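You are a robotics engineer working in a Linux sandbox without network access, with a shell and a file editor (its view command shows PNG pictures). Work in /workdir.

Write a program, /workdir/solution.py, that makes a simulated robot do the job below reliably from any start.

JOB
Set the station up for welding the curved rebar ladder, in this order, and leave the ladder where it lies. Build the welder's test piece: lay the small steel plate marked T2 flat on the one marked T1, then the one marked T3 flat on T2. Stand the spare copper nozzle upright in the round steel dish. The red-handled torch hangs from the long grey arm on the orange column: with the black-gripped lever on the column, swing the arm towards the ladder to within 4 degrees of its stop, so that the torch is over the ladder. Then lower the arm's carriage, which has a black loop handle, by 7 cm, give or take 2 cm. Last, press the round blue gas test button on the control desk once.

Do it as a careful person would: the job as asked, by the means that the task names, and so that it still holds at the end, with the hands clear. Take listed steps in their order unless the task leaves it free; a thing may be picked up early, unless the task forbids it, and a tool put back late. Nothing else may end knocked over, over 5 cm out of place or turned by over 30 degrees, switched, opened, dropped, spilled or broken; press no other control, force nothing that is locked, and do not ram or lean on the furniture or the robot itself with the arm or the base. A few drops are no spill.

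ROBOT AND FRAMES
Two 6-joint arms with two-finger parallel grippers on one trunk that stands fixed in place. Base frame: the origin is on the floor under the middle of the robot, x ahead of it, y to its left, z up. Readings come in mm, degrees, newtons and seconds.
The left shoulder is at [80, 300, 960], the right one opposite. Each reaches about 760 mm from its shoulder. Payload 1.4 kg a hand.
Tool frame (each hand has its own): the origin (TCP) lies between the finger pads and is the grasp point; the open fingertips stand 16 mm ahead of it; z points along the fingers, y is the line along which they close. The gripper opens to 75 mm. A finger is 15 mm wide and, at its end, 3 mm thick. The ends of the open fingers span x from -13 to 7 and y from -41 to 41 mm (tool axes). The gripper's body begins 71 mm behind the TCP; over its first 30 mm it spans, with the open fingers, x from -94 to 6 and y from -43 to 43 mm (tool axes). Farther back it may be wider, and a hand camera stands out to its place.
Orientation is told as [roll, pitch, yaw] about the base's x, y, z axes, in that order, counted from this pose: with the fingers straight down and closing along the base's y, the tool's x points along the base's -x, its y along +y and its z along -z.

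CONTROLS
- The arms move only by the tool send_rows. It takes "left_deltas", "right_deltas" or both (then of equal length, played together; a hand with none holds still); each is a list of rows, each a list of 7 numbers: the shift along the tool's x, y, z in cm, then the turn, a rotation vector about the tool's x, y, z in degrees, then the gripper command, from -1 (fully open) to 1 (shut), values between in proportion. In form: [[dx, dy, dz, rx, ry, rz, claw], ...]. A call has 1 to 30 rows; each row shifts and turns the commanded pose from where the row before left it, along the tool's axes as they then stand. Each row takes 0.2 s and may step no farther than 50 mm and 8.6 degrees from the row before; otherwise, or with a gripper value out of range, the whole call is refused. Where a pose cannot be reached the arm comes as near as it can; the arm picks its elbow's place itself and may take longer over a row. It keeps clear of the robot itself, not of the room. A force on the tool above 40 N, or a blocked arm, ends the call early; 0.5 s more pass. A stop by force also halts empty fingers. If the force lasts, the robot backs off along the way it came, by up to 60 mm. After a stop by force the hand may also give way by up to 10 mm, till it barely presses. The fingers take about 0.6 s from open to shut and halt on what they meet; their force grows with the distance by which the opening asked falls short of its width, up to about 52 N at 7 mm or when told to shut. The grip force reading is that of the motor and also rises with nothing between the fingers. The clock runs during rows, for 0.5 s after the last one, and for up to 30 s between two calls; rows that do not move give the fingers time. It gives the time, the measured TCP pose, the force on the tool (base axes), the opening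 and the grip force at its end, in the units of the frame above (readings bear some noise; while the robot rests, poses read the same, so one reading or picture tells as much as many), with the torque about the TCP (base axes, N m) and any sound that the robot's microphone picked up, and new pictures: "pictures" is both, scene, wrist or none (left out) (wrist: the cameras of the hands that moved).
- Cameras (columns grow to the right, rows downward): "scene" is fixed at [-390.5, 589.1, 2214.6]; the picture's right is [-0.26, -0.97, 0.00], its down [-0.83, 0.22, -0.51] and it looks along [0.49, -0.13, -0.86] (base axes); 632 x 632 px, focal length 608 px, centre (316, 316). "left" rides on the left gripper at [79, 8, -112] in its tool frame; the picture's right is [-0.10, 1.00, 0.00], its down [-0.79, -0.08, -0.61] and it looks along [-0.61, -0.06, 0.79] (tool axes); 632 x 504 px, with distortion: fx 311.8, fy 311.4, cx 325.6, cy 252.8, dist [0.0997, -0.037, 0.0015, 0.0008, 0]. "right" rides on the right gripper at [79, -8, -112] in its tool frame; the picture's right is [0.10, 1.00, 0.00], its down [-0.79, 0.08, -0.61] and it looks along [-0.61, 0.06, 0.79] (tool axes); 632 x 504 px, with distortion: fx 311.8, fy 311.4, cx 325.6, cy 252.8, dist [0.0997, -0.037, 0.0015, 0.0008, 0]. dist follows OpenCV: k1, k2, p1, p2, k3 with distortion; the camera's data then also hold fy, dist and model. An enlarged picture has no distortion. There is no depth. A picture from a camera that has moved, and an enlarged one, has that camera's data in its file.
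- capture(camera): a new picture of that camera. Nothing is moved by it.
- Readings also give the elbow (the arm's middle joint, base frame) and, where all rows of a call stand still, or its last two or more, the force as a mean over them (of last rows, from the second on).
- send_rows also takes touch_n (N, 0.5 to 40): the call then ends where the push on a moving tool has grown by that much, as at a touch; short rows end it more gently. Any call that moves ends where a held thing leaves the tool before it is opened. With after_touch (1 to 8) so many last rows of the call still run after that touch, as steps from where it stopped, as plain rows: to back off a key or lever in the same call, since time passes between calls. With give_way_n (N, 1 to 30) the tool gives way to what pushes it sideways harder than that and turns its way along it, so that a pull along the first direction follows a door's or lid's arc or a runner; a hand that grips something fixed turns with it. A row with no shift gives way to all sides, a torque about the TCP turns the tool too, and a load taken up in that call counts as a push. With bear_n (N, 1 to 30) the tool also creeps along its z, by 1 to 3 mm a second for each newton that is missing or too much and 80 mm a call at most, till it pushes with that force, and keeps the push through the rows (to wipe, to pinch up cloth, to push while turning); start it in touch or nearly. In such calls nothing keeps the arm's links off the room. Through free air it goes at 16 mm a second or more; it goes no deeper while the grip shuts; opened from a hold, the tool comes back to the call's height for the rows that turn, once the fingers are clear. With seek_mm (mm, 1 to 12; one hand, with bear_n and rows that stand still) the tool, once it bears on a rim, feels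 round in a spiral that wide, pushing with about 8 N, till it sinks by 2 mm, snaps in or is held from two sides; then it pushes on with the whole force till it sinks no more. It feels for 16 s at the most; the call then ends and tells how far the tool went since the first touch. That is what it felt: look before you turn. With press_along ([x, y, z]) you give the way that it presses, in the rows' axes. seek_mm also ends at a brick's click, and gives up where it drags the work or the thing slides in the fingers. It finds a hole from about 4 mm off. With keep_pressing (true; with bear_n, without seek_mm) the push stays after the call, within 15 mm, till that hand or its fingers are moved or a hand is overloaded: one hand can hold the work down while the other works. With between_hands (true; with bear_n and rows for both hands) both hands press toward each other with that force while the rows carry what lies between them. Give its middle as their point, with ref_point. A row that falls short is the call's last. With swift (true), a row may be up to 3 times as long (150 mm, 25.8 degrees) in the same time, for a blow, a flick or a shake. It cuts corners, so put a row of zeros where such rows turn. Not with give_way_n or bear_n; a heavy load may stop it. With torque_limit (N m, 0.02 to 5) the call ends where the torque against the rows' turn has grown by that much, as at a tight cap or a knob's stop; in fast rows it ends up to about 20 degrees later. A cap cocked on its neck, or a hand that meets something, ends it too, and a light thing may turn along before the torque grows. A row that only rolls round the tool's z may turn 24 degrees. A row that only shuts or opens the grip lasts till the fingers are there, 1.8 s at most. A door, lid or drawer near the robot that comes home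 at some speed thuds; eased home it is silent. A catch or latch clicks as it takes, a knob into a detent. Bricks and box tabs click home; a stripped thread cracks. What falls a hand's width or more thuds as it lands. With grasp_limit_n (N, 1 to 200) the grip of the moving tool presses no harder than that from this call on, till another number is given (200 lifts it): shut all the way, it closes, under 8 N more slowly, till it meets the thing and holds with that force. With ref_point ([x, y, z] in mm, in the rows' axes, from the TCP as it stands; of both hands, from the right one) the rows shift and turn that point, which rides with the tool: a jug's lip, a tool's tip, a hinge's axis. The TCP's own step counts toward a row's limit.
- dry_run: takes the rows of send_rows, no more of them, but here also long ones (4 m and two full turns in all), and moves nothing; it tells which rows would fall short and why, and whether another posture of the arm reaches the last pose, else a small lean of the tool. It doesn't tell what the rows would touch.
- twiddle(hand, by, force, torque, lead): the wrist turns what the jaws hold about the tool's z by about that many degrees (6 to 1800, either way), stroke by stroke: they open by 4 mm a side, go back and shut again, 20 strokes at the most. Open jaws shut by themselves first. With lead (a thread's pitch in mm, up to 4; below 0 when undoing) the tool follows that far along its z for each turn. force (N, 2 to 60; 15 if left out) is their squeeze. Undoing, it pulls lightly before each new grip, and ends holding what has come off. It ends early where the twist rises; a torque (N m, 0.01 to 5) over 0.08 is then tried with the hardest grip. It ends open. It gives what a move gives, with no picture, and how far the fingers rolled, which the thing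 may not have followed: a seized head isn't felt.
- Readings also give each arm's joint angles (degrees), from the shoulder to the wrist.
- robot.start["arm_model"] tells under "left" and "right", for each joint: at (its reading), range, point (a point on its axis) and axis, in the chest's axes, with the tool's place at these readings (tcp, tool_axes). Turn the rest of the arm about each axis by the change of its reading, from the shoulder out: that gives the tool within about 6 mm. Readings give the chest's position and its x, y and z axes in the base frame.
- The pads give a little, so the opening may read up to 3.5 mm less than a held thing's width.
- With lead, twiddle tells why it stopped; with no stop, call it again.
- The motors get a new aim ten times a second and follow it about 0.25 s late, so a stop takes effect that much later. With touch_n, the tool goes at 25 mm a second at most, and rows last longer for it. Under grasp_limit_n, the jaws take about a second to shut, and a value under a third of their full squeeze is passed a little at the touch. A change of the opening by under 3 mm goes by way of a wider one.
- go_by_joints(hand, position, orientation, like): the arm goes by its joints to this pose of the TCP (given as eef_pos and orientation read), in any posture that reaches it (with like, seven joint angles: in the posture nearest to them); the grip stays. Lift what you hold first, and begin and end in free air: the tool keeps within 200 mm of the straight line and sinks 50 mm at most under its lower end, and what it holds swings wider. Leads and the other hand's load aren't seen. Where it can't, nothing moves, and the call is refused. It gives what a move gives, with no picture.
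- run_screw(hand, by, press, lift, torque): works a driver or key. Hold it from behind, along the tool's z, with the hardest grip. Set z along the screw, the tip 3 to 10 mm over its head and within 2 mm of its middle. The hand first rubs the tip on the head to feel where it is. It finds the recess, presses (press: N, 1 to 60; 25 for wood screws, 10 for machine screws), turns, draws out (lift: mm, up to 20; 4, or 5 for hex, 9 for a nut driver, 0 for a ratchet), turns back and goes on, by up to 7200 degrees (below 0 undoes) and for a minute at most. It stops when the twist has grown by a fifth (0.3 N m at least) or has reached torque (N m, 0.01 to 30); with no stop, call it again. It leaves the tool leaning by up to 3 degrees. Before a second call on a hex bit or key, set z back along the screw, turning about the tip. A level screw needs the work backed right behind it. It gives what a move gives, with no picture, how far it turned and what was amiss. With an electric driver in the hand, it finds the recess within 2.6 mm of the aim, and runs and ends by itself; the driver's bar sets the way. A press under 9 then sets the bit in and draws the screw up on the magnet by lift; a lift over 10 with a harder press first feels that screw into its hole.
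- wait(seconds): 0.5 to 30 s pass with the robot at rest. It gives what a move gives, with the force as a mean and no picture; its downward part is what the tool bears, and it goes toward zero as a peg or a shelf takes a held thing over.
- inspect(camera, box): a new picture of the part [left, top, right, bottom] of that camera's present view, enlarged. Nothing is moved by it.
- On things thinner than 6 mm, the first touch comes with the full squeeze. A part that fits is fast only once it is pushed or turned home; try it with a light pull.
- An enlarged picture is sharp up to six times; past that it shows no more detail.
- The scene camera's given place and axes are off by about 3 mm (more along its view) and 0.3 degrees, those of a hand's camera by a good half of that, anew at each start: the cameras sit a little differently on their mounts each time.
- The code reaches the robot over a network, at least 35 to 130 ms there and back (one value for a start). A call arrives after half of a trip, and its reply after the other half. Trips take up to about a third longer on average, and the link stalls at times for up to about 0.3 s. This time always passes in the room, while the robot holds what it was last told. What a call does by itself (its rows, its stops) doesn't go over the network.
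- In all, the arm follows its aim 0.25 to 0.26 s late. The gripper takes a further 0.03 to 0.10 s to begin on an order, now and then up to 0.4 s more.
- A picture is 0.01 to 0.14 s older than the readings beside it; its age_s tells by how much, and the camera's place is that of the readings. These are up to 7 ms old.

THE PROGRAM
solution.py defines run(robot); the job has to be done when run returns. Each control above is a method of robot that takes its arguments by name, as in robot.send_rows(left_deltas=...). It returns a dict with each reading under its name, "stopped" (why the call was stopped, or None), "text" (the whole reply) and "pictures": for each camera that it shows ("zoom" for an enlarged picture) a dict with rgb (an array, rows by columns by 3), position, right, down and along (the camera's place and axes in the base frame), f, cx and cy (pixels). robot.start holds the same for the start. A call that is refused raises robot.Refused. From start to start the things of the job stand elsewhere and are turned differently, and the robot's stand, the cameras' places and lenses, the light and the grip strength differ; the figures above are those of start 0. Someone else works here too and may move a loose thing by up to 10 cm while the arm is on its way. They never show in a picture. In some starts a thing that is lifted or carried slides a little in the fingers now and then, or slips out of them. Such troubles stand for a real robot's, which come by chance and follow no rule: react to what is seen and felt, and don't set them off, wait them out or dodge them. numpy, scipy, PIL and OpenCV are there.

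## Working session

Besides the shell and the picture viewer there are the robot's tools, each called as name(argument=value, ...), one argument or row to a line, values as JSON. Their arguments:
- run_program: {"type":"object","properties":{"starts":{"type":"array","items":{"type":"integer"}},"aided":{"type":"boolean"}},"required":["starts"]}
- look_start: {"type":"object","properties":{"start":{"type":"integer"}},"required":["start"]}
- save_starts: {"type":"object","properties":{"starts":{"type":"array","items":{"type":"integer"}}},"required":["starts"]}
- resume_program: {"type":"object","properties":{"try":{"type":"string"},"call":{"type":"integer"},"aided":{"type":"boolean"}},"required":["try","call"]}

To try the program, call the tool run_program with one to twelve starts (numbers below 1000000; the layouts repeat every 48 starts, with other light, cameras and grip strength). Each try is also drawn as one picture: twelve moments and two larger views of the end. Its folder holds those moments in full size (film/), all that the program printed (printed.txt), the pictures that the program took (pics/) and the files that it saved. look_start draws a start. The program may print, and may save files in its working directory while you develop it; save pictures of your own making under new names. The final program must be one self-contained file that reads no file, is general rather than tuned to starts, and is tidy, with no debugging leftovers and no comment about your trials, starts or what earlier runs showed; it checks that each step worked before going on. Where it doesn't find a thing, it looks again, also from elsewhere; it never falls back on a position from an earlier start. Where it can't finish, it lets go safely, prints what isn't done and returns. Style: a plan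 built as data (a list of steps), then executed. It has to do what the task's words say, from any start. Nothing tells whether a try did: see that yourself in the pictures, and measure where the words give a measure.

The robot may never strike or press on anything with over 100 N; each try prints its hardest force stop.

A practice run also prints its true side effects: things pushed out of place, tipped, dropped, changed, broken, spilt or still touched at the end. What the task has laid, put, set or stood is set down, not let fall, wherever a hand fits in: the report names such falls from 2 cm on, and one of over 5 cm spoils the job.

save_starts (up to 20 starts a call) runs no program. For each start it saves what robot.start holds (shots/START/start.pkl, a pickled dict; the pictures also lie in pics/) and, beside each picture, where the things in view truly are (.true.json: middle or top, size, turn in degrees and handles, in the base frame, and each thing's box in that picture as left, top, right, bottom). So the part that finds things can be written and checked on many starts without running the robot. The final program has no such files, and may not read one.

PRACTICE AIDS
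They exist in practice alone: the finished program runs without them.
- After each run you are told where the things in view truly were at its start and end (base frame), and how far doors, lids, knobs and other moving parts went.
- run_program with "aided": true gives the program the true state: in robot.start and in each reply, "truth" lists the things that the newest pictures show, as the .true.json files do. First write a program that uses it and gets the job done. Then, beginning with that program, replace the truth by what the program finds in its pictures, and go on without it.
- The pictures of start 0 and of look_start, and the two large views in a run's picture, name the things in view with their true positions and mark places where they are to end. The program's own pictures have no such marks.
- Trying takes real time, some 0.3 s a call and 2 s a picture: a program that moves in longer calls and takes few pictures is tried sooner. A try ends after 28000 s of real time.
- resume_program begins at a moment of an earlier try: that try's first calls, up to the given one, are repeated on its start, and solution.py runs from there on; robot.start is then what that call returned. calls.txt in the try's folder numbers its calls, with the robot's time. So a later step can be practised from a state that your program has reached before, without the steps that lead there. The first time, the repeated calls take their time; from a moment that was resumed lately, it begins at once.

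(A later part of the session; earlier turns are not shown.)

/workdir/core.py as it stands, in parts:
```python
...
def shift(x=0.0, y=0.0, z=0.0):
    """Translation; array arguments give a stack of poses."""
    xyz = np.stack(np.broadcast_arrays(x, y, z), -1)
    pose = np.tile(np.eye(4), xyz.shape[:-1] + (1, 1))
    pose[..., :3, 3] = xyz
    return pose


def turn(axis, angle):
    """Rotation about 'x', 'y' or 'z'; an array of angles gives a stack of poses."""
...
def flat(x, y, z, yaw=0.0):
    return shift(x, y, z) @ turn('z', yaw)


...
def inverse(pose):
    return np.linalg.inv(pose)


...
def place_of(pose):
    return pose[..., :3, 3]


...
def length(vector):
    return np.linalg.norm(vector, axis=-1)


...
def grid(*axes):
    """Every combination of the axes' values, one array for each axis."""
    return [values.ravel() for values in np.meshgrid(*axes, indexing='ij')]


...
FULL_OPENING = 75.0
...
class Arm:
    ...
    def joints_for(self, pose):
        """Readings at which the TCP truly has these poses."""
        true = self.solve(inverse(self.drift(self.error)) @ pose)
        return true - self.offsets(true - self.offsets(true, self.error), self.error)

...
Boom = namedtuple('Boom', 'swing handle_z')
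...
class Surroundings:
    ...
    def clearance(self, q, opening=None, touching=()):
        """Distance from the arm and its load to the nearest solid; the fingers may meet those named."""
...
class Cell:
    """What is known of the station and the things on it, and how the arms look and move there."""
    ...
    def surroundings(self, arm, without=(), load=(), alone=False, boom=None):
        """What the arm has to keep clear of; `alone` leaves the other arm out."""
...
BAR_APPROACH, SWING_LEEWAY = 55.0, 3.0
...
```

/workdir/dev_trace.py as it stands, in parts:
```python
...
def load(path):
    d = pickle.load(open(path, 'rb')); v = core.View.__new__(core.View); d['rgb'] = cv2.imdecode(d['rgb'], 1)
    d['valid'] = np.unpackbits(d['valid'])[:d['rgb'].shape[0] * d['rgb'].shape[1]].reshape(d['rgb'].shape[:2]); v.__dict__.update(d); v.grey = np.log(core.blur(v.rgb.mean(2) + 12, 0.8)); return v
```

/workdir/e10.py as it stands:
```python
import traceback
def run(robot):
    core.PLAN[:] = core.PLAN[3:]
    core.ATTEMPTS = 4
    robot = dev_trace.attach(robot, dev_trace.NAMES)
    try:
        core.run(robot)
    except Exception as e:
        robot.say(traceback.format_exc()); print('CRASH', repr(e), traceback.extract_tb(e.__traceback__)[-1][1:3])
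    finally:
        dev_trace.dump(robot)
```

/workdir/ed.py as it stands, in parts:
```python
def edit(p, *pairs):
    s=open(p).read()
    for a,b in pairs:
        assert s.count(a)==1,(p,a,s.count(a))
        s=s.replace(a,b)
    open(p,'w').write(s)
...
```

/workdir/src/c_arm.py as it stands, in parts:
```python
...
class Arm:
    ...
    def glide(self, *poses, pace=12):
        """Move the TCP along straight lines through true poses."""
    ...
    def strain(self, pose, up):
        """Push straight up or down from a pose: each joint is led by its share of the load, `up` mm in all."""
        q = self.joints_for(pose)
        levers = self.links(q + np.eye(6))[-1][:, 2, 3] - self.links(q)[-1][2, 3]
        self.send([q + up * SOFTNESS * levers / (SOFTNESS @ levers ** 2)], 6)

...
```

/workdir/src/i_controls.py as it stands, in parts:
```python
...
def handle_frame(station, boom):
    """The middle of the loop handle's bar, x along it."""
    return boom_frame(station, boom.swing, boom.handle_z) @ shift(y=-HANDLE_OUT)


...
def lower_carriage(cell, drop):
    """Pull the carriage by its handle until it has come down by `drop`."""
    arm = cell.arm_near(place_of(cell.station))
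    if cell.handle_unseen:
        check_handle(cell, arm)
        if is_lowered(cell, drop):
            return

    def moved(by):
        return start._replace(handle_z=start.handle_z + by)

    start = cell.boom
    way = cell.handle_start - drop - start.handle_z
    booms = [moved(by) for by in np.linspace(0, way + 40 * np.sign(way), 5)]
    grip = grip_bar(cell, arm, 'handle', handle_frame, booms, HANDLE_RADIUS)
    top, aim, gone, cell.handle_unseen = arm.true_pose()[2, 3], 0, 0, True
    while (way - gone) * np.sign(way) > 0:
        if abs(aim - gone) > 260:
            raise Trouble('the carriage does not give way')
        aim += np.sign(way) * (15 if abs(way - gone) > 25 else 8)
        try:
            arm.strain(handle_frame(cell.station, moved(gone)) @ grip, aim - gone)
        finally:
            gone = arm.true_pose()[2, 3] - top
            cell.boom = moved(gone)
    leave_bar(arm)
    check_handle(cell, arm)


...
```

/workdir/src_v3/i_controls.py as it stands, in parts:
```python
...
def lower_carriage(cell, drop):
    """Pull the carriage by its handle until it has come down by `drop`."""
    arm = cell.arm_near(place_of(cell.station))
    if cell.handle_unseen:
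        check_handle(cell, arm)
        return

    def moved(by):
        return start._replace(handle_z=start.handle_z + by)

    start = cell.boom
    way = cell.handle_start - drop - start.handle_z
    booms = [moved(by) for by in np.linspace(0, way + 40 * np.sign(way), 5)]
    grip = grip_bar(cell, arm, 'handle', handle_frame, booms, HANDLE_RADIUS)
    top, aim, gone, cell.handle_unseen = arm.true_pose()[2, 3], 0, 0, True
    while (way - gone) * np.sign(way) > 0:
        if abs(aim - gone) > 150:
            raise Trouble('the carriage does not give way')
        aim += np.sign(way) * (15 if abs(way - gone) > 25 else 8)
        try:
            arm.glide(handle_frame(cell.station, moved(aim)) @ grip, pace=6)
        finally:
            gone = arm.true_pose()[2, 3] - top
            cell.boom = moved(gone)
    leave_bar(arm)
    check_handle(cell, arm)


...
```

run_program(
  starts=[39,28],
  aided=true,
)

```text
start 39: the program ran to its end; ended at 372 s after 174 calls; force stops 0; side effects: none; picture: runs/037_start39/film.png
truly, at the start (base frame, mm): steel test coupon middle [556.0, -256.0, 905.0], turned 52.0 degrees; steel test coupon middle [465.0, -309.0, 905.0], turned -163.0 degrees; steel test coupon middle [326.0, -554.0, 905.0], turned -37.0 degrees; copper gas nozzle middle [38.0, -711.0, 936.0], turned 117.0 degrees; steel parts dish middle [271.0, -718.0, 921.0], turned -93.0 degrees; torch swing lever middle [902.0, 303.0, 1192.0], turned to 25.0 degrees (shut 0.0, open 32.0); torch lift carriage middle [875.0, 268.0, 1257.0], slid to 90.0 (shut -8.0, open 100.0); gas test button middle [561.0, 323.0, 930.0], slid to -0.0 (shut 0.0, open 5.0); curved rebar ladder middle [742.0, -1301.0, 913.0], turned 135.0 degrees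; bend button middle [496.0, 388.0, 930.0], slid to -0.0 (shut 0.0, open 5.0); current dial middle [559.0, 452.0, 941.0], turned to 0.0 degrees (shut 0.0, open 240.0); weld button middle [626.0, 258.0, 930.0], slid to -0.0 (shut 0.0, open 5.0); welder switch middle [494.0, 517.0, 938.0], turned to 0.0 degrees (shut 0.0, open 76.0); clamp valve knob middle [624.0, 387.0, 938.0], turned to 0.0 degrees (shut 0.0, open 76.0); main switch middle [429.0, 582.0, 938.0], turned to 0.0 degrees (shut 0.0, open 76.0); pusher valve knob middle [689.0, 322.0, 938.0], turned to 0.0 degrees (shut 0.0, open 76.0)
truly, at the end (base frame, mm): steel test coupon middle [556.0, -256.0, 905.0], turned 52.0 degrees; steel test coupon middle [465.0, -309.0, 905.0], turned -163.0 degrees; steel test coupon middle [326.0, -554.0, 905.0], turned -37.0 degrees; copper gas nozzle middle [38.0, -711.0, 936.0], turned 117.0 degrees; steel parts dish middle [271.0, -718.0, 921.0], turned -93.0 degrees; torch swing lever middle [900.0, 306.0, 1192.0], turned to 0.0 degrees (shut 0.0, open 32.0); torch lift carriage middle [861.0, 285.0, 1255.0], slid to 88.0 (shut -8.0, open 100.0); gas test button middle [561.0, 323.0, 930.0], slid to -0.0 (shut 0.0, open 5.0); curved rebar ladder middle [742.0, -1301.0, 913.0], turned 135.0 degrees; emergency stop button middle [304.0, 587.0, 960.0], slid to 0.0 (shut 0.0, open 7.0); return button middle [431.0, 453.0, 930.0], slid to -0.0 (shut 0.0, open 5.0); main switch middle [429.0, 582.0, 938.0], turned to 0.0 degrees (shut 0.0, open 76.0); ammeter needle middle [440.0, 619.0, 988.0], turned to -0.0 degrees (shut 0.0, open 270.0); air gauge needle middle [383.0, 675.0, 988.0], turned to -0.0 degrees (shut 0.0, open 270.0); bend button middle [496.0, 388.0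, 930.0], slid to -0.0 (shut 0.0, open 5.0); welder switch middle [494.0, 517.0, 938.0], turned to 0.0 degrees (shut 0.0, open 76.0)
truly, parts that move: torch swing lever turns from 0 (shut) to 32 (open) degrees: 25 at the start, -0 to 25 on the way, 0 at the end; torch lift carriage slides from -8 (shut) to 100 (open) mm: 90 at the start, 88 to 90 on the way, 88 at the end; gas test button slides from 0 (shut) to 5 (open) mm: -0 at the start, -0 to -0 on the way, -0 at the end; bend button slides from 0 (shut) to 5 (open) mm: -0 at the start, -0 to -0 on the way, -0 at the end; current dial turns from 0 (shut) to 240 (open) degrees: 0 at the start, 0 to 0 on the way, 0 at the end; weld button slides from 0 (shut) to 5 (open) mm: -0 at the start, -0 to -0 on the way, -0 at the end; welder switch turns from 0 (shut) to 76 (open) degrees: 0 at the start, 0 to 0 on the way, 0 at the end; clamp valve knob turns from 0 (shut) to 76 (open) degrees: 0 at the start, 0 to 0 on the way, 0 at the end
lower the carriage: the left arm was stopped: stopped in row 3 (left hand): the arm was blocked (hand on something outside); the commanded pose is now the measured one
lower the carriage: the left arm was stopped: stopped in row 3 (left hand): the arm was blocked (hand on something outside); the commanded pose is now the measured one
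lower the carriage: the left arm was stopped: stopped in row 3 (left hand): the arm was blocked (hand on something outside); the commanded pose is now the measured one
lower the carriage: the left arm was stopped: stopped in row 3 (left hand): the arm was blocked (hand on something outside); the commanded pose is now the measured one
not done: lower the carriage
not done: press the gas test button

start 28: the program ran to its end; ended at 347 s after 169 calls; force stops 0; side effects: none; picture: runs/037_start28/film.png
truly, at the start (base frame, mm): steel test coupon middle [524.0, -48.0, 905.0], turned 161.0 degrees; steel test coupon middle [673.0, -101.0, 905.0], turned -95.0 degrees; steel test coupon middle [646.0, -197.0, 905.0], turned 130.0 degrees; copper gas nozzle middle [702.0, -527.0, 936.0], turned 1.0 degrees; steel parts dish middle [492.0, -328.0, 921.0], turned -21.0 degrees; torch swing lever middle [273.0, 852.0, 1192.0], turned to 25.0 degrees (shut 0.0, open 32.0); torch lift carriage middle [279.0, 809.0, 1257.0], slid to 90.0 (shut -8.0, open 100.0); gas test button middle [18.0, 625.0, 930.0], slid to -0.0 (shut 0.0, open 5.0); curved rebar ladder middle [1295.0, -395.0, 913.0], turned 180.0 degrees; wire brush middle [605.0, 360.0, 920.0], turned -87.0 degrees; spanner middle [665.0, 290.0, 904.0], turned -96.0 degrees; weld button middle [110.0, 625.0, 930.0], slid to -0.0 (shut 0.0, open 5.0)
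truly, at the end (base frame, mm): steel test coupon middle [524.0, -48.0, 905.0], turned 161.0 degrees; steel test coupon middle [673.0, -101.0, 905.0], turned -95.0 degrees; steel test coupon middle [646.0, -197.0, 905.0], turned 130.0 degrees; copper gas nozzle middle [702.0, -527.0, 936.0], turned 1.0 degrees; steel parts dish middle [492.0, -328.0, 921.0], turned -21.0 degrees; torch swing lever middle [270.0, 853.0, 1192.0], turned to 0.0 degrees (shut 0.0, open 32.0); torch lift carriage middle [257.0, 810.0, 1254.0], slid to 87.2 (shut -8.0, open 100.0); gas test button middle [18.0, 625.0, 930.0], slid to -0.0 (shut 0.0, open 5.0); curved rebar ladder middle [1295.0, -395.0, 913.0], turned 180.0 degrees; weld button middle [110.0, 625.0, 930.0], slid to -0.0 (shut 0.0, open 5.0); pusher valve knob middle [110.0, 715.0, 938.0], turned to 0.0 degrees (shut 0.0, open 76.0); bend button middle [-74.0, 625.0, 930.0], slid to -0.0 (shut 0.0, open 5.0); clamp valve knob middle [18.0, 715.0, 938.0], turned to 0.0 degrees (shut 0.0, open 76.0); current dial middle [-74.0, 715.0, 941.0], turned to 0.0 degrees (shut 0.0, open 240.0); torch arm middle [336.0, 752.0, 1339.0], slid to 100.0 (shut 0.0, open 220.0); return button middle [-166.0, 625.0, 930.0], slid to -0.0 (shut 0.0, open 5.0)
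truly, parts that move: torch swing lever turns from 0 (shut) to 32 (open) degrees: 25 at the start, -0 to 25 on the way, 0 at the end; torch lift carriage slides from -8 (shut) to 100 (open) mm: 90 at the start, 87.2 to 90 on the way, 87.2 at the end; gas test button slides from 0 (shut) to 5 (open) mm: -0 at the start, -0 to -0 on the way, -0 at the end; weld button slides from 0 (shut) to 5 (open) mm: -0 at the start, -0 to -0 on the way, -0 at the end; pusher valve knob turns from 0 (shut) to 76 (open) degrees: 0 at the start, 0 to 0 on the way, 0 at the end; bend button slides from 0 (shut) to 5 (open) mm: -0 at the start, -0 to -0 on the way, -0 at the end; clamp valve knob turns from 0 (shut) to 76 (open) degrees: 0 at the start, 0 to 0 on the way, 0 at the end; current dial turns from 0 (shut) to 240 (open) degrees: 0 at the start, 0 to 0 on the way, 0 at the end
lower the carriage: the left arm was stopped: stopped in row 3 (left hand): the arm was blocked (hand on something outside); the commanded pose is now the measured one
lower the carriage: the left arm was stopped: stopped in row 3 (left hand): the arm was blocked (hand on something outside); the commanded pose is now the measured one
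lower the carriage: the left arm was stopped: stopped in row 3 (left hand): the arm was blocked (hand on something outside); the commanded pose is now the measured one
lower the carriage: the left arm was stopped: stopped in row 3 (left hand): the arm was blocked (hand on something outside); the commanded pose is now the measured one
not done: lower the carriage
not done: press the gas test button
```

```bash
cd /workdir; for r in 037_start39 037_start28; do awk '/^lower_carriage/{f=1} f' runs/$r/log.txt | cut -c1-190 | sed 's/left joints allow.*//' | grep -v 'locate\|view' | sed -n 8,36p; echo; done; grep -n "strain" -A6 src/c_arm.py; grep -n "strain" src/i_controls.py
```

```text
  glide(left <732.7 254.5 1250.6 y-77 t90.0> ) -> None off[-2.9,-2.1,8.6] 
#76 t=154.9 left rows=1 pos=[737.5, 237.8, 1242.6] F=[-2.3, 0.1, 0.5] w=75.0 g=0.0 stop=None  
  settle(left 3 ) -> None [0.6,1.3,0.1,-0.3,-0.1,0.0] calls=1 
#77 t=156.3 left rows=2 pos=[737.9, 237.9, 1247.3] F=[0.1, -0.5, 0.0] w=15.9 g=54.1 stop=None  
#78 t=157.1 left rows=1 pos=[738.0, 238.1, 1247.7] F=[1.0, -0.6, 2.4] w=15.9 g=54.3 stop=None  
 } grip_bar -> <-24.0 3.9 -0.0 y-15 t90.0>  
#79 t=158.7 left rows=5 pos=[738.0, 238.1, 1246.2] F=[2.1, -0.4, 4.0] w=15.9 g=53.6 stop=None  
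 strain(left <732.7 254.5 1250.6 y-77 t90.0> -15.00 ) -> None <733.2 254.3 1252.9 y-77 t89.2>[0.0,0.8,0.9,2.6,0.5,-0.1] 
#80 t=159.8 left rows=3 pos=[737.9, 238.1, 1245.8] F=[5.2, 0.0, 5.5] w=15.9 g=53.9 stop=None  
 strain(left <732.7 254.5 1249.1 y-77 t90.0> -28.51 ) -> None <733.0 254.3 1252.5 y-77 t88.9>[0.0,1.4,1.0,4.2,0.6,-0.2] 
#81 t=161.0 left rows=3 pos=[738.1, 237.7, 1245.3] F=[3.4, -0.1, 5.3] w=15.9 g=54.4 stop=None  
 strain(left <732.7 254.5 1248.7 y-77 t90.0> -43.08 ) -> None <733.2 253.9 1252.0 y-77 t88.9>[0.0,1.8,1.6,5.3,0.6,-0.4] 
#82 t=162.2 left rows=3 pos=[738.5, 237.9, 1244.5] F=[3.4, -1.1, 6.4] w=15.9 g=54.2 stop=None  
 strain(left <732.7 254.5 1248.2 y-77 t90.0> -57.59 ) -> None <733.6 254.2 1251.1 y-77 t88.9>[0.0,2.3,2.0,6.5,0.6,-0.5] 
#83 t=163.5 left rows=3 pos=[738.7, 237.9, 1244.1] F=[4.9, -1.2, 10.2] w=15.9 g=53.7 stop=None  
 strain(left <732.7 254.5 1247.4 y-77 t90.0> -71.77 ) -> None <733.9 254.1 1250.8 y-77 t89.2>[0.0,2.3,3.7,6.5,0.5,-0.8] 
#84 t=165.2 left rows=3 pos=[738.5, 237.1, 1246.8] F=[1.9, -1.4, 2.2] w=15.9 g=53.7 stop=stopped in row 3 (left hand): the arm was blocked (hand on something outside); the commanded pose is 
#85 go_by_joints {'hand': 'left', 'position': [738.5, 237.1, 1246.8], 'orientation': [-90.0, -2.0, 104.1], 'like': [6.9, 44.1, 0.0, 36.6, 9.3, 111.0, 88.0]}
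 strain(left <732.7 254.5 1247.0 y-77 t90.0> -86.39 ) RAISED Trouble('the left arm was stopped: stopped in row 3 (left hand): the arm was blocked (hand on something outside); the commanded p
lower_carriage( 70 ) RAISED Trouble('the left arm was stopped: stopped in row 3 (left hand): the arm was blocked (hand on something outside); the commanded pose is now the measured one')
recover( ) {
#86 t=166.8 left rows=1 pos=[738.5, 238.0, 1246.7] F=[-4.3, -1.4, -2.7] w=15.9 g=54.4 stop=None  
#87 t=168.2 left rows=2 pos=[738.2, 236.7, 1248.1] F=[-3.2, 0.6, -0.2] w=59.6 g=0.0 stop=None  
#88 t=170.2 left rows=7 pos=[686.8, 225.7, 1293.3] F=[5.2, -1.3, 1.3] w=59.6 g=0.0 stop=None  
 glide(left <733.2 252.9 1259.7 y-77 t88.3> <679.6 240.9 1303.1 y-77 t88.3> ) -> None off[2.9,0.1,-2.6] 
#89 t=171.4 left rows=2 pos=[686.9, 225.6, 1288.6] F=[0.3, 1.2, -1.4] w=74.9 g=0.1 stop=None  
} recover -> None  
lower_carriage( 70 ) {
 see_boom( left ) {

#71 t=150.2 left rows=1 pos=[261.0, 673.5, 1251.6] F=[-1.3, -3.1, -3.4] w=74.6 g=0.0 stop=None  
  settle(left 3 ) -> None [-1.1,0.5,1.2,0.0,-0.2,-0.0] calls=1 
#72 t=151.6 left rows=2 pos=[260.9, 673.7, 1253.3] F=[-0.2, -1.7, -0.4] w=15.0 g=54.1 stop=None  
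#73 t=152.5 left rows=1 pos=[261.0, 674.0, 1253.2] F=[-1.1, -2.8, 0.5] w=15.0 g=54.1 stop=None  
 } grip_bar -> <25.0 4.0 -0.0 y-180 t90.0>  
#74 t=154.0 left rows=4 pos=[261.8, 673.4, 1252.4] F=[1.2, 1.9, 5.6] w=15.0 g=54.0 stop=None  
 strain(left <250.1 673.9 1252.7 y163 t90.0> -15.00 ) -> None <252.3 674.6 1254.0 y163 t89.9>[-0.1,0.5,1.4,1.6,0.2,0.0] 
#75 t=155.2 left rows=3 pos=[261.7, 674.0, 1251.4] F=[0.3, 1.8, 6.4] w=15.0 g=54.4 stop=None  
 strain(left <250.1 673.9 1251.9 y163 t90.0> -29.19 ) -> None <252.2 675.2 1253.0 y163 t89.7>[-0.0,0.9,1.9,3.5,0.2,0.3] 
#76 t=156.5 left rows=3 pos=[261.1, 674.5, 1250.6] F=[1.0, 1.0, 6.9] w=15.0 g=53.7 stop=None  
 strain(left <250.1 673.9 1250.9 y163 t90.0> -43.18 ) -> None <251.6 675.7 1252.2 y163 t89.6>[0.1,1.4,2.3,5.5,0.2,0.6] 
#77 t=157.7 left rows=3 pos=[261.3, 675.0, 1249.7] F=[0.9, 0.9, 7.7] w=15.0 g=54.4 stop=None  
 strain(left <250.1 673.9 1250.0 y163 t90.0> -57.32 ) -> None <251.8 676.1 1251.3 y163 t89.2>[0.2,1.9,2.5,7.9,0.1,1.0] 
#78 t=158.9 left rows=3 pos=[261.5, 675.0, 1248.8] F=[-1.5, 0.0, 6.9] w=15.0 g=54.6 stop=None  
 strain(left <250.1 673.9 1249.1 y163 t90.0> -71.43 ) -> None <252.0 676.1 1250.4 y163 t89.1>[0.2,2.3,3.0,9.8,-0.0,1.4] 
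#79 t=160.7 left rows=3 pos=[261.1, 674.3, 1252.5] F=[0.3, -2.1, 0.5] w=15.0 g=54.2 stop=stopped in row 3 (left hand): the arm was blocked (hand on something outside); the commanded pose is 
#80 go_by_joints {'hand': 'left', 'position': [261.1, 674.3, 1252.5], 'orientation': [90.3, 4.7, -18.8], 'like': [-47.0, -14.7, 0.0, 111.1, -6.7, 114.1, -94.8]}
 strain(left <250.1 673.9 1248.2 y163 t90.0> -85.52 ) RAISED Trouble('the left arm was stopped: stopped in row 3 (left hand): the arm was blocked (hand on something outside); the commanded p
lower_carriage( 70 ) RAISED Trouble('the left arm was stopped: stopped in row 3 (left hand): the arm was blocked (hand on something outside); the commanded pose is now the measured one')
recover( ) {
#81 t=162.4 left rows=1 pos=[261.1, 674.1, 1252.9] F=[-0.7, -0.5, 1.5] w=15.0 g=53.5 stop=None  
#82 t=163.6 left rows=2 pos=[260.5, 674.2, 1254.4] F=[-0.1, 0.1, -0.4] w=60.1 g=0.1 stop=None  
#83 t=165.7 left rows=7 pos=[244.8, 621.3, 1301.0] F=[1.5, 1.7, -1.2] w=60.1 g=0.0 stop=None  
 glide(left <250.7 675.2 1260.8 y163 t87.8> <234.6 622.7 1303.7 y163 t87.8> ) -> None off[-1.2,0.0,-0.7] 
#84 t=166.9 left rows=2 pos=[244.8, 621.4, 1301.3] F=[0.3, 0.5, -1.6] w=75.0 g=0.1 stop=None  
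} recover -> None  
lower_carriage( 70 ) {
 see_boom( left ) {
  park( right ) -> None  

235:    def strain(self, pose, up):
236-        """Push straight up or down from a pose: each joint is led by its share of the load, `up` mm in all."""
237-        q = self.joints_for(pose)
238-        levers = self.links(q + np.eye(6))[-1][:, 2, 3] - self.links(q)[-1][2, 3]
239-        self.send([q + up * SOFTNESS * levers / (SOFTNESS @ levers ** 2)], 6)
240-
241-    def lower(self, pose):
181:            arm.strain(handle_frame(cell.station, moved(gone)) @ grip, aim - gone)
```

```bash
cd /workdir && for r in 032_start28 030_start21 023_start12; do awk '/^lower_carriage/{f=1} f' runs/$r/log.txt | awk '/} grip_bar/{f=1} f' | cut -c1-130 | sed 's/left joints allow.*//' | grep -v 'locate\|view' | head -29 | paste - - | sed 's/w=.*stop=None//; s/glide(left//; s/pace=6) -> None//' ; echo; done; grep -h -o "the arm was blocked[^;]*" runs/*/log.txt | sort | uniq -c; grep -l "the arm was blocked" runs/*/log.txt
```

```text
 } grip_bar -> <25.0 4.0 -0.0 y-180 t90.0>  	#267 t=516.9 left rows=3 pos=[259.9, 672.4, 1253.0] F=[4.1, 4.5, 5.3]   
  <250.1 673.9 1237.3 y163 t90.0>  off[-0.1,0.4,16.7] 	#268 t=518.1 left rows=3 pos=[260.6, 672.3, 1252.5] F=[6.6, 8.7, 8.5]   
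  <250.1 673.9 1222.3 y163 t90.0>  off[0.4,0.2,31.1] 	#269 t=519.4 left rows=3 pos=[261.5, 672.2, 1252.2] F=[5.9, 10.8, 9.6]   
  <250.1 673.9 1207.3 y163 t90.0>  off[1.1,0.1,45.6] 	#270 t=520.6 left rows=3 pos=[261.5, 672.3, 1251.7] F=[6.6, 15.6, 12.9]   
  <250.1 673.9 1192.3 y163 t90.0>  off[0.8,0.1,59.9] 	#271 t=521.9 left rows=3 pos=[261.5, 672.7, 1244.3] F=[6.0, 15.4, 12.5]   
  <250.1 673.9 1177.3 y163 t90.0>  off[0.8,0.3,67.3] 	#272 t=523.1 left rows=3 pos=[261.2, 673.2, 1233.6] F=[5.2, 16.2, 13.7]   
  <250.1 673.9 1162.3 y163 t90.0>  off[0.6,0.7,71.5] 	#273 t=524.4 left rows=3 pos=[261.0, 673.4, 1221.2] F=[5.5, 17.0, 13.1]   
  <250.1 673.9 1147.3 y163 t90.0>  off[0.6,0.7,74.1] 	#274 t=525.6 left rows=3 pos=[260.8, 673.4, 1210.5] F=[5.7, 14.9, 15.5]   
  <250.1 673.9 1132.3 y163 t90.0>  off[0.4,0.6,78.3] 	#275 t=526.9 left rows=3 pos=[260.7, 673.4, 1198.5] F=[5.5, 14.6, 14.6]   
  <250.1 673.9 1117.3 y163 t90.0>  off[0.5,0.5,81.1] 	#276 t=528.0 left rows=2 pos=[260.6, 673.6, 1192.3] F=[5.4, 15.2, 13.8]   
  <250.1 673.9 1109.3 y163 t90.0>  off[0.5,0.6,82.9] 	#277 t=529.0 left rows=2 pos=[260.6, 673.6, 1186.7] F=[5.0, 16.6, 14.9]   
  <250.1 673.9 1101.3 y163 t90.0>  off[0.6,0.5,85.2] 	#278 t=530.0 left rows=2 pos=[260.5, 674.0, 1179.9] F=[3.9, 14.6, 15.0]   
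  <250.1 673.9 1093.3 y163 t90.0>  off[0.5,0.8,86.3] 	#279 t=532.5 left rows=9 pos=[260.6, 673.2, 1184.4] F=[2.0, 0.2, -0.1]   
#280 t=534.0 left rows=2 pos=[259.7, 673.5, 1185.1] F=[0.2, 0.3, -0.8]   
  <232.2 624.4 1169.3 y160 t73.7> ) -> None off[-2.2,-0.1,3.5] 	

 } grip_bar -> <25.0 4.0 -0.0 y0 t90.0>  	#209 t=384.9 left rows=3 pos=[242.8, 762.7, 1259.5] F=[0.7, 6.2, 4.7]   
  <239.9 768.3 1238.8 y-17 t90.0>  off[-2.5,-1.4,16.0] 	#210 t=386.1 left rows=3 pos=[242.1, 762.5, 1259.0] F=[2.3, 8.6, 5.5]   
  <239.9 768.3 1223.8 y-17 t90.0>  off[-3.3,-1.9,30.5] 	#211 t=387.3 left rows=3 pos=[241.5, 762.6, 1257.8] F=[4.2, 10.3, 8.8]   
  <239.9 768.3 1208.8 y-17 t90.0>  off[-3.9,-2.1,44.3] 	#212 t=388.5 left rows=3 pos=[239.6, 763.2, 1257.2] F=[5.5, 13.1, 9.7]   
  <239.9 768.3 1193.8 y-17 t90.0>  off[-5.9,-1.7,58.6] 	#213 t=389.7 left rows=3 pos=[239.7, 763.0, 1256.6] F=[7.5, 16.9, 12.7]   
  <239.9 768.3 1178.8 y-17 t90.0>  off[-5.9,-2.2,73.0] 	#214 t=390.9 left rows=3 pos=[239.1, 763.2, 1248.3] F=[6.6, 17.9, 13.9]   
  <239.9 768.3 1163.8 y-17 t90.0>  off[-6.4,-2.3,79.8] 	#215 t=392.1 left rows=3 pos=[238.9, 763.3, 1236.3] F=[7.9, 18.9, 14.5]   
  <239.9 768.3 1148.8 y-17 t90.0>  off[-6.5,-2.7,82.8] 	#216 t=393.3 left rows=3 pos=[238.6, 763.5, 1225.3] F=[8.7, 18.8, 13.4]   
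  <239.9 768.3 1133.8 y-17 t90.0>  off[-6.7,-2.9,86.9] 	#217 t=394.5 left rows=3 pos=[238.5, 763.8, 1215.6] F=[8.5, 18.6, 14.6]   
  <239.9 768.3 1118.8 y-17 t90.0>  off[-6.8,-2.9,92.3] 	#218 t=395.7 left rows=3 pos=[238.2, 764.1, 1206.5] F=[5.7, 16.2, 14.9]   
  <239.9 768.3 1103.8 y-17 t90.0>  off[-7.0,-3.0,98.3] 	#219 t=396.7 left rows=2 pos=[238.3, 764.1, 1200.1] F=[6.5, 15.9, 15.5]   
  <239.9 768.3 1095.8 y-17 t90.0>  off[-6.8,-3.2,100.0] 	#220 t=397.8 left rows=2 pos=[237.6, 764.5, 1194.0] F=[7.5, 16.3, 15.4]   
  <239.9 768.3 1087.8 y-17 t90.0>  off[-7.5,-3.0,102.0] 	#221 t=398.8 left rows=2 pos=[237.7, 764.5, 1188.7] F=[6.7, 16.3, 14.7]   
  <239.9 768.3 1079.8 y-17 t90.0>  off[-7.4,-3.2,104.7] 	#222 t=401.4 left rows=10 pos=[240.2, 762.3, 1195.7] F=[1.5, 3.9, 0.8]   
#223 t=403.2 left rows=2 pos=[239.7, 762.7, 1195.3] F=[0.1, -0.5, -0.5]   	

 } grip_bar -> <25.0 4.0 -0.0 y-180 t90.0>  	#831 t=2015.0 left rows=3 pos=[242.4, 764.5, 1266.8] F=[4.4, 6.9, 6.7]   
  <239.8 777.7 1239.8 y163 t90.0>  off[-1.1,-0.2,14.3] 	#832 t=2016.2 left rows=3 pos=[242.3, 764.6, 1266.1] F=[4.4, 8.0, 5.7]   
  <239.8 777.7 1224.8 y163 t90.0>  off[-1.1,0.1,28.7] 	#833 t=2017.3 left rows=3 pos=[243.4, 764.1, 1265.4] F=[4.4, 13.4, 10.0]   
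  <239.8 777.7 1209.8 y163 t90.0>  off[0.2,-0.2,43.1] 	#834 t=2018.5 left rows=3 pos=[242.7, 763.6, 1264.9] F=[4.5, 15.1, 10.8]   
  <239.8 777.7 1194.8 y163 t90.0>  off[-0.5,-0.5,57.7] 	#835 t=2019.7 left rows=3 pos=[242.3, 763.2, 1263.8] F=[5.0, 19.2, 13.1]   
  <239.8 777.7 1179.8 y163 t90.0>  off[-0.8,-0.7,71.8] 	#836 t=2020.8 left rows=3 pos=[242.0, 763.2, 1254.7] F=[5.9, 18.9, 12.9]   
  <239.8 777.7 1164.8 y163 t90.0>  off[-1.0,-0.8,77.8] 	#837 t=2022.0 left rows=3 pos=[242.0, 763.4, 1243.8] F=[7.0, 18.1, 13.5]   
  <239.8 777.7 1149.8 y163 t90.0>  off[-1.0,-0.7,82.0] 	#838 t=2023.1 left rows=3 pos=[241.8, 763.4, 1232.4] F=[5.3, 19.3, 14.0]   
  <239.8 777.7 1134.8 y163 t90.0>  off[-1.1,-0.8,85.7] 	#839 t=2024.2 left rows=3 pos=[241.8, 763.4, 1223.1] F=[4.4, 17.5, 13.3]   
  <239.8 777.7 1119.8 y163 t90.0>  off[-1.0,-0.9,91.5] 	#840 t=2025.4 left rows=3 pos=[241.5, 763.6, 1212.3] F=[4.3, 16.5, 15.3]   
  <239.8 777.7 1104.8 y163 t90.0>  off[-1.2,-0.7,95.8] 	#841 t=2026.3 left rows=2 pos=[241.1, 763.6, 1207.2] F=[5.4, 16.8, 14.8]   
  <239.8 777.7 1096.8 y163 t90.0>  off[-1.6,-0.8,98.8] 	#842 t=2027.3 left rows=2 pos=[241.3, 763.5, 1202.7] F=[4.4, 15.2, 14.5]   
  <239.8 777.7 1088.8 y163 t90.0>  off[-1.4,-0.9,102.4] 	#843 t=2028.2 left rows=2 pos=[241.0, 763.3, 1195.9] F=[5.6, 15.3, 15.2]   
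  <239.8 777.7 1080.8 y163 t90.0>  off[-1.6,-1.2,103.6] 	#844 t=2029.2 left rows=2 pos=[240.7, 763.6, 1189.6] F=[3.7, 13.5, 14.3]   
  <239.8 777.7 1072.8 y163 t90.0>  off[-1.8,-0.9,105.4] 	

     32 the arm was blocked (hand on something outside)
runs/037_start28/log.txt
runs/037_start39/log.txt
```

```bash
cd /workdir && cp src_v3/c_arm.py src/c_arm.py && python3 - <<'E'
from ed import edit
edit('src/i_controls.py',
("if abs(aim - gone) > 260:","if abs(aim - gone) > 150:"),
("arm.strain(handle_frame(cell.station, moved(gone)) @ grip, aim - gone)","arm.glide(handle_frame(cell.station, moved(aim)) @ grip, pace=6)"))
E
./mk.sh e10.py; sed -n 1,60p src/f_cell.py; ls shots | tr '\n' ' '; for r in runs/03[0-7]*/log.txt runs/029*/log.txt; do echo $r $(grep -m1 -o 'read_swing(<[^>]*>' $r); done
```

```text
# ---------------------------------------------------------------- the robot at the station

PLATES = ('T1', 'T2', 'T3')
Load = namedtuple('Load', 'arm name held opening')
Pointing = namedtuple('Pointing', 'pose yaw lean roll distance')
THINGS = PLATES + ('nozzle', 'dish')
TILES = [(x, right + 230 * k, TABLE_Z) for x, right in ((160, -1340), (410, -1450)) for k in range(5)]
DESK_TILES = [(x, -200, DESK_Z) for x in (-250, -530)]


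def solid_of(name, pose):
    if name == 'dish':
        wall = [block(name, pose @ turn('z', yaw), (61, -19, 0), (72, 19, DISH_HEIGHT)) for yaw in range(0, 360, 30)]
        return wall + [block('table', pose, (-48, -48, 0), (48, 48, DISH_FLOOR))]
    corners = NOZZLE if name == 'nozzle' else PLATE_CORNERS
    return [block(name, pose, corners.min(0), corners.max(0))]


def pointing_at(arm, point, leans, rolls=(0,), distances=(0,)):
    """Hand poses whose fingers point at the point; yaw counts from straight out."""
    outward = point[:2] - place_of(arm.base)[:2]
    yaw, lean, roll, distance = grid((-60, -40, -20, 0, 20, 40, 60), leans, rolls, distances)
    heading = np.degrees(np.arctan2(outward[1], outward[0])) + yaw
    poses = shift(*point) @ turn('z', heading) @ turn('y', 180 - lean) @ flat(0, 0, -distance, roll)
    return Pointing(poses, yaw, lean, roll, distance)


class Cell:
    """What is known of the station and the things on it, and how the arms look and move there."""

    def __init__(self, robot):
        self.robot, self.arms = robot, [Arm(robot, 'left'), Arm(robot, 'right')]
        self.scene = View(robot.start['pictures']['scene'])
        self.station = self.table = self.desk = None
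        self.places, self.hints, self.misses, self.parked = {}, [], [], set()
        self.unseen, self.handled, self.dropped = set(), set(), set()
        self.load = self.boom = self.handle_start = None
        self.handle_unseen = self.pressed = False

    def under(self, name, pose):
        """The plates that would bear the thing in this pose."""
        return [other for other, place in self.places.items()
                if other in PLATES and other != name and place[2, 3] < pose[2, 3] - 5
                and (abs(place_of(inverse(place) @ pose)[:2]) < PLATE[:2] / 2 + 4).all()]

    def floor_under(self, name, pose):
        return max((self.level_of(other) + PLATE[2] for other in self.under(name, pose)), default=TABLE_Z)

    def level_of(self, name):
        return TABLE_Z + PLATE[2] * round((self.places[name][2, 3] - TABLE_Z) / PLATE[2])

    def rests_on(self, name, base):
        """Whether the thing was last seen, or last put, upright and well within the base."""
        if name not in self.places or base not in self.places:
            return False
        on_base = inverse(self.places[base]) @ self.places[name]
        floor = DISH_FLOOR if base == 'dish' else PLATE[2]
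        leeway = DISH_FLOOR_RADIUS - NOZZLE_RADIUS if base == 'dish' else PLATE[:2] * 0.3
0 1 10 11 12 13 14 15 16 17 18 19 2 20 21 22 23 24 25 26 27 28 29 3 30 31 32 33 34 35 4 48 49 5 50 51 52 53 54 55 56 57 58 59 6 60 61 62 63 64 65 66 67 7 8 9 runs/030_start15/log.txt read_swing(<859.6 186.2 0.0 y-46 t0.0>
runs/030_start16/log.txt read_swing(<866.3 274.7 0.0 y-45 t0.0>
runs/030_start17/log.txt read_swing(<280.4 960.9 0.0 y-0 t0.0>
runs/030_start19/log.txt read_swing(<867.6 202.6 0.0 y-45 t0.0>
runs/030_start20/log.txt read_swing(<423.2 898.3 0.0 y0 t0.0>
runs/030_start21/log.txt read_swing(<271.0 954.4 0.0 y-0 t0.0>
runs/031_start19/log.txt read_swing(<867.6 202.6 0.0 y-45 t0.0>
runs/031_start22/log.txt read_swing(<415.7 925.7 0.0 y0 t0.0>
runs/031_start23/log.txt read_swing(<620.0 810.8 0.0 y0 t0.0>
runs/031_start24/log.txt read_swing(<422.1 902.1 0.0 y-0 t0.0>
runs/031_start25/log.txt read_swing(<874.7 268.8 0.0 y-45 t0.0>
runs/031_start26/log.txt read_swing(<285.7 959.9 0.0 y-0 t0.0>
runs/032_start28/log.txt read_swing(<281.0 860.0 0.0 y-0 t0.0>
runs/032_start29/log.txt read_swing(<271.5 954.2 0.0 y-0 t0.0>
runs/032_start30/log.txt read_swing(<275.4 962.0 0.0 y-0 t0.0>
runs/032_start31/log.txt read_swing(<867.3 196.3 0.0 y-45 t0.0>
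runs/032_start32/log.txt read_swing(<471.0 861.4 0.0 y0 t0.0>
runs/032_start33/log.txt read_swing(<475.8 862.2 0.0 y0 t0.0>
runs/032_start34/log.txt read_swing(<472.5 852.7 0.0 y0 t0.0>
runs/032_start35/log.txt read_swing(<476.9 856.6 0.0 y-0 t0.0>
runs/034_start102/log.txt read_swing(<271.7 948.5 0.0 y0 t0.0>
runs/034_start103/log.txt read_swing(<427.3 911.6 0.0 y-1 t0.0>
runs/036_start39/log.txt read_swing(<909.2 321.0 0.0 y-45 t0.0>
runs/037_start28/log.txt read_swing(<281.0 860.0 0.0 y-0 t0.0>
runs/037_start39/log.txt read_swing(<909.2 321.0 0.0 y-45 t0.0>
runs/029_start13/log.txt read_swing(<865.1 204.4 0.0 y-45 t0.0>
runs/029_start14/log.txt read_swing(<473.9 870.6 0.0 y-0 t0.0>
runs/029_start2/log.txt read_swing(<271.3 953.9 0.0 y0 t0.0>
runs/029_start27/log.txt read_swing(<473.3 856.0 0.0 y0 t0.0>
runs/029_start4/log.txt read_swing(<418.5 908.4 0.0 y-0 t0.0>
runs/029_start5/log.txt read_swing(<873.0 193.2 0.0 y-45 t0.0>
```

```bash
cd /workdir && cat > t46.py <<'E'
import pickle,numpy as np,core
from core import *
np.set_printoptions(precision=1,suppress=True,linewidth=170)
class R:
    Refused=Exception
    def __init__(s): s.start=pickle.load(open('shots/0/start.pkl','rb'))
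    def go_by_joints(s,**k): return s.start
for st in [(909,321,-45),(867,200,-45),(875,269,-45),(620,811,0),(272,954,0),(473,860,0),(281,860,0)]:
    cell=Cell(R()); cell.station=flat(st[0],st[1],0,st[2]); arm=cell.arms[0]
    booms=[Boom(0,z) for z in np.linspace(1250,1140,5)]
    spin, tilt, flip, along = grid(range(0, 360, 15), range(-75, 76, 15), (0, 180), (-25, 0, 25))
    grips = shift(along) @ turn('x', spin) @ turn('y', tilt) @ turn('z', flip) @ shift(z=4)
    frames = np.array([handle_frame(cell.station, boom) for boom in booms])
    Q=arm.joints_for(frames[:, None] @ grips)
    slack = arm.slack(Q).min(0); keep=slack>2
    g=grips[keep]; clear=40
    for frame, boom in ((frames[0], booms[0]), (frames[-1], booms[-1])):
        around = cell.surroundings(arm, alone=True, boom=boom)
        q = arm.joints_for(frame @ g @ shift(z=[0, -25, -BAR_APPROACH])[:, None])
        clear = np.minimum(clear, around.clearance(q, FULL_OPENING, touching=['handle']).min(0))
    pull = place_of(inverse(frames[0]) @ frames[1])
    bf = 1 - abs(g[:, :3, 1] @ pull) / length(pull)
    cost = 10 * bf + abs(tilt[keep]) / 6 + abs(along[keep]) / 8 - clear - np.minimum(slack[keep], 12)
    print(st)
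    for i in np.argsort(cost)[:10]:
        print('  spin',spin[keep][i],'tilt',tilt[keep][i],'flip',flip[keep][i],'along',along[keep][i],'clear %.1f slack %.1f cost %.1f'%(clear[i],slack[keep][i],cost[i]),Q[0][keep][i],'up %.0f'%np.degrees(np.arcsin((frames[0]@g[i])[2,2])))
E
python3 t46.py
```

```text
(909, 321, -45)
  spin 270 tilt 0 flip 0 along -25 clear 27.0 slack 16.2 cost -35.9 [  9.5  45.3  34.   10.7 127.5  90. ] up -0
  spin 270 tilt 15 flip 0 along 0 clear 26.8 slack 10.9 cost -35.2 [  7.   48.2  28.6  13.1 110.   90. ] up -0
  spin 270 tilt 15 flip 0 along -25 clear 26.8 slack 24.4 cost -33.2 [  4.6  40.7  42.1   7.1 107.6  90. ] up -0
  spin 270 tilt 30 flip 180 along -25 clear 26.8 slack 15.9 cost -30.7 [  9.6  45.5  33.6  10.8  97.6 -90. ] up -0
  spin 270 tilt 45 flip 180 along 0 clear 24.8 slack 10.8 cost -28.1 [  7.1  48.3  28.5  13.2  80.1 -90. ] up -0
  spin 285 tilt 15 flip 0 along -25 clear 21.6 slack 36.3 cost -27.6 [  4.3  38.3  59.5 -22.9 106.3  81.7] up 14
  spin 270 tilt 45 flip 180 along -25 clear 24.9 slack 24.4 cost -26.3 [  4.7  40.7  42.1   7.1  77.7 -90. ] up -0
  spin 270 tilt 30 flip 0 along -25 clear 22.1 slack 19.8 cost -26.0 [-0.3 43.4 37.5  9.1 87.7 90. ] up -0
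  spin 285 tilt 30 flip 0 along -25 clear 22.4 slack 34.9 cost -25.9 [ -0.5  40.2  54.3 -17.4  86.7  83.1] up 13
  spin 285 tilt 15 flip 0 along 0 clear 12.4 slack 34.3 cost -21.6 [  6.6  42.8  52.1 -20.1 108.5  81.1] up 14
(867, 200, -45)
  spin 270 tilt 15 flip 0 along 0 clear 26.8 slack 22.3 cost -36.3 [ 21.3  41.9  40.1   8.  124.3  90. ] up -0
  spin 270 tilt 0 flip 0 along -25 clear 27.0 slack 21.3 cost -35.9 [ 23.9  42.5  39.    8.5 141.9  90. ] up -0
  spin 270 tilt 15 flip 0 along -25 clear 26.8 slack 28.0 cost -33.2 [ 19.4  34.7  52.2   3.1 122.4  90. ] up -0
  spin 270 tilt 30 flip 180 along -25 clear 26.8 slack 20.9 cost -30.7 [ 24.   42.7  38.6   8.6 112.  -90. ] up -0
  spin 270 tilt 45 flip 180 along 0 clear 24.8 slack 22.1 cost -29.3 [ 21.4  42.   39.9   8.1  94.4 -90. ] up -0
  spin 285 tilt 15 flip 0 along -25 clear 21.6 slack 37.1 cost -27.6 [ 19.   33.7  67.5 -28.1 120.4  77.3] up 14
  spin 270 tilt 45 flip 180 along -25 clear 24.9 slack 28.0 cost -26.3 [ 19.5  34.8  52.    3.1  92.5 -90. ] up -0
  spin 270 tilt 30 flip 0 along -25 clear 22.1 slack 28.0 cost -26.0 [ 14.2  33.   55.    2.  102.2  90. ] up -0
  spin 285 tilt 30 flip 0 along -25 clear 22.4 slack 38.1 cost -25.9 [ 13.9  32.   67.6 -22.8 100.8  79.9] up 13
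  spin 285 tilt 15 flip 0 along 0 clear 12.4 slack 39.6 cost -21.6 [ 20.9  39.   59.  -25.2 122.2  76.7] up 14
(875, 269, -45)
  spin 270 tilt 0 flip 0 along 0 clear 25.5 slack 19.9 cost -37.5 [ 18.2  43.3  37.7   9.  136.2  90. ] up -0
  spin 270 tilt 15 flip 0 along 0 clear 26.8 slack 28.0 cost -36.3 [ 13.5  36.7  49.    4.3 116.5  90. ] up -0
  spin 270 tilt 0 flip 0 along -25 clear 27.0 slack 28.0 cost -35.9 [ 16.1  36.1  50.    3.9 134.1  90. ] up -0
  spin 270 tilt 15 flip 0 along -25 clear 26.8 slack 28.0 cost -33.2 [ 11.2  31.4  57.5   1.1 114.2  90. ] up -0
  spin 270 tilt 30 flip 180 along 0 clear 26.2 slack 19.6 cost -33.2 [ 18.3  43.5  37.3   9.2 106.3 -90. ] up -0
  spin 270 tilt 30 flip 180 along -25 clear 26.8 slack 28.0 cost -30.7 [ 16.2  36.2  49.8   4.  104.2 -90. ] up -0
  spin 270 tilt 45 flip 180 along 0 clear 24.8 slack 28.0 cost -29.3 [ 13.6  36.8  48.9   4.4  86.6 -90. ] up -0
  spin 270 tilt -15 flip 0 along -25 clear 25.9 slack 9.0 cost -29.2 [ 20.1  49.2  26.7  14.  153.1  90. ] up -0
  spin 270 tilt 15 flip 180 along -25 clear 25.5 slack 7.9 cost -27.8 [ 20.1  49.8  25.7  14.5 123.1 -90. ] up -0
  spin 285 tilt 15 flip 0 along -25 clear 21.6 slack 37.0 cost -27.6 [ 10.8  31.   71.5 -28.1 112.5  79.9] up 14
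(620, 811, 0)
  spin 270 tilt 0 flip 0 along 25 clear 29.0 slack 28.0 cost -37.9 [-22.1  30.8  58.5   0.8 140.9  90. ] up -0
  spin 270 tilt 0 flip 0 along 0 clear 25.5 slack 28.0 cost -37.5 [-24.1  25.4  66.6  -2.  138.9  90. ] up -0
  spin 270 tilt 15 flip 0 along 0 clear 26.8 slack 28.0 cost -36.3 [-29.3  20.9  73.   -3.9 118.7  90. ] up -0
  spin 270 tilt -15 flip 0 along 0 clear 26.7 slack 20.2 cost -36.2 [-20.2  34.2  53.    2.8 157.8  90. ] up -0
  spin 270 tilt 15 flip 180 along 0 clear 26.7 slack 28.0 cost -36.2 [-20.2  34.4  52.7   2.9 127.8 -90. ] up -0
  spin 270 tilt 0 flip 0 along -25 clear 27.0 slack 28.0 cost -35.9 [-26.3  20.7  73.3  -4.  136.7  90. ] up -0
  spin 270 tilt 0 flip 180 along -25 clear 27.0 slack 23.3 cost -35.9 [-19.4  41.4  41.    7.6 143.6 -90. ] up -0
  spin 270 tilt 15 flip 0 along -25 clear 26.8 slack 28.0 cost -33.2 [-31.8  16.8  78.5  -5.3 116.2  90. ] up -0
  spin 270 tilt 30 flip 180 along 0 clear 26.2 slack 28.0 cost -33.2 [-24.   25.5  66.4  -1.9 109.  -90. ] up -0
  spin 270 tilt 15 flip 180 along 25 clear 25.9 slack 21.9 cost -32.3 [-18.4  42.2  39.7   8.2 129.6 -90. ] up -0
(272, 954, 0)
  spin 270 tilt 0 flip 180 along 25 clear 31.2 slack 28.0 cost -40.1 [-59.4  -0.3  98.2  -7.8 103.6 -90. ] up -0
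  spin 270 tilt 0 flip 0 along 25 clear 29.0 slack 28.0 cost -37.9 [-74.3  -2.4 100.2  -7.8  88.7  90. ] up -0
  spin 270 tilt 0 flip 180 along 0 clear 25.5 slack 28.0 cost -37.5 [-63.6  -1.4  99.2  -7.8  99.4 -90. ] up -0
  spin 270 tilt 0 flip 0 along 0 clear 25.5 slack 28.0 cost -37.5 [-78.6  -2.1  99.9  -7.8  84.4  90. ] up -0
  spin 270 tilt -15 flip 180 along 25 clear 30.9 slack 28.0 cost -37.2 [-54.    5.7  91.8  -7.5 124.  -90. ] up -0
  spin 270 tilt 15 flip 0 along 0 clear 26.8 slack 28.0 cost -36.3 [-84.8   2.9  94.9  -7.8  63.2  90. ] up -0
  spin 270 tilt -15 flip 180 along 0 clear 26.8 slack 28.0 cost -36.3 [-57.7   4.1  93.6  -7.7 120.3 -90. ] up -0
  spin 270 tilt -15 flip 0 along 0 clear 26.7 slack 28.0 cost -36.2 [-71.1  -3.6 101.4  -7.7 106.9  90. ] up -0
  spin 270 tilt 15 flip 180 along 0 clear 26.7 slack 28.0 cost -36.2 [-70.9  -3.6 101.3  -7.7  77.1 -90. ] up -0
  spin 270 tilt 0 flip 0 along -25 clear 27.0 slack 28.0 cost -35.9 [-82.8  -1.3  99.2  -7.8  80.2  90. ] up -0
(473, 860, 0)
  spin 270 tilt 0 flip 180 along 25 clear 31.2 slack 28.0 cost -40.1 [-28.2  18.4  76.4  -4.8 134.8 -90. ] up -0
  spin 270 tilt 0 flip 0 along 25 clear 29.0 slack 28.0 cost -37.9 [-38.    5.4  92.2  -7.6 125.   90. ] up -0
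  spin 270 tilt 0 flip 180 along 0 clear 25.5 slack 28.0 cost -37.5 [-30.7  14.3  81.7  -6.  132.3 -90. ] up -0
  spin 270 tilt 0 flip 0 along 0 clear 25.5 slack 28.0 cost -37.5 [-41.3   2.4  95.4  -7.8 121.7  90. ] up -0
  spin 270 tilt -15 flip 180 along 25 clear 30.9 slack 26.2 cost -37.2 [-26.2  29.   61.2  -0.2 151.8 -90. ] up -0
  spin 270 tilt 15 flip 0 along 0 clear 26.8 slack 28.0 cost -36.3 [-48.4   1.5  96.4  -7.8  99.6  90. ] up -0
  spin 270 tilt -15 flip 180 along 0 clear 26.8 slack 28.0 cost -36.3 [-28.3  24.1  68.4  -2.6 149.7 -90. ] up -0
  spin 270 tilt -15 flip 0 along 0 clear 26.7 slack 28.0 cost -36.2 [-35.1   6.8  90.6  -7.4 142.9  90. ] up -0
  spin 270 tilt 15 flip 180 along 0 clear 26.7 slack 28.0 cost -36.2 [-35.    6.9  90.5  -7.4 113.  -90. ] up -0
  spin 270 tilt 0 flip 0 along -25 clear 27.0 slack 28.0 cost -35.9 [-44.8  -0.3  98.2  -7.8 118.2  90. ] up -0
(281, 860, 0)
  spin 270 tilt 0 flip 180 along 25 clear 31.2 slack 28.0 cost -40.1 [-47.7 -15.6 111.2  -5.6 115.3 -90. ] up -0
  spin 270 tilt 0 flip 0 along 25 clear 29.0 slack 28.0 cost -37.9 [-66.4 -20.9 114.8  -3.8  96.6  90. ] up -0
  spin 270 tilt 0 flip 180 along 0 clear 25.5 slack 28.0 cost -37.5 [-52.6 -17.7 112.7  -5.  110.4 -90. ] up -0
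  spin 270 tilt 0 flip 0 along 0 clear 25.5 slack 28.0 cost -37.5 [-72.2 -21.3 115.   -3.7  90.8  90. ] up -0
  spin 270 tilt -15 flip 180 along 25 clear 30.9 slack 28.0 cost -37.2 [-42.2  -8.2 105.5  -7.2 135.8 -90. ] up -0
  spin 270 tilt 15 flip 0 along 0 clear 26.8 slack 28.0 cost -36.3 [-81.  -17.  112.2  -5.2  67.   90. ] up -0
  spin 270 tilt -15 flip 180 along 0 clear 26.8 slack 28.0 cost -36.3 [-46.4 -10.8 107.6  -6.8 131.6 -90. ] up -0
  spin 270 tilt -15 flip 0 along 0 clear 26.7 slack 28.0 cost -36.2 [-61.9 -21.6 115.2  -3.6 116.1  90. ] up -0
  spin 270 tilt 15 flip 180 along 0 clear 26.7 slack 28.0 cost -36.2 [-61.7 -21.5 115.1  -3.6  86.3 -90. ] up -0
  spin 270 tilt 0 flip 0 along -25 clear 27.0 slack 28.0 cost -35.9 [-78.  -21.1 114.9  -3.8  85.   90. ] up -0
```

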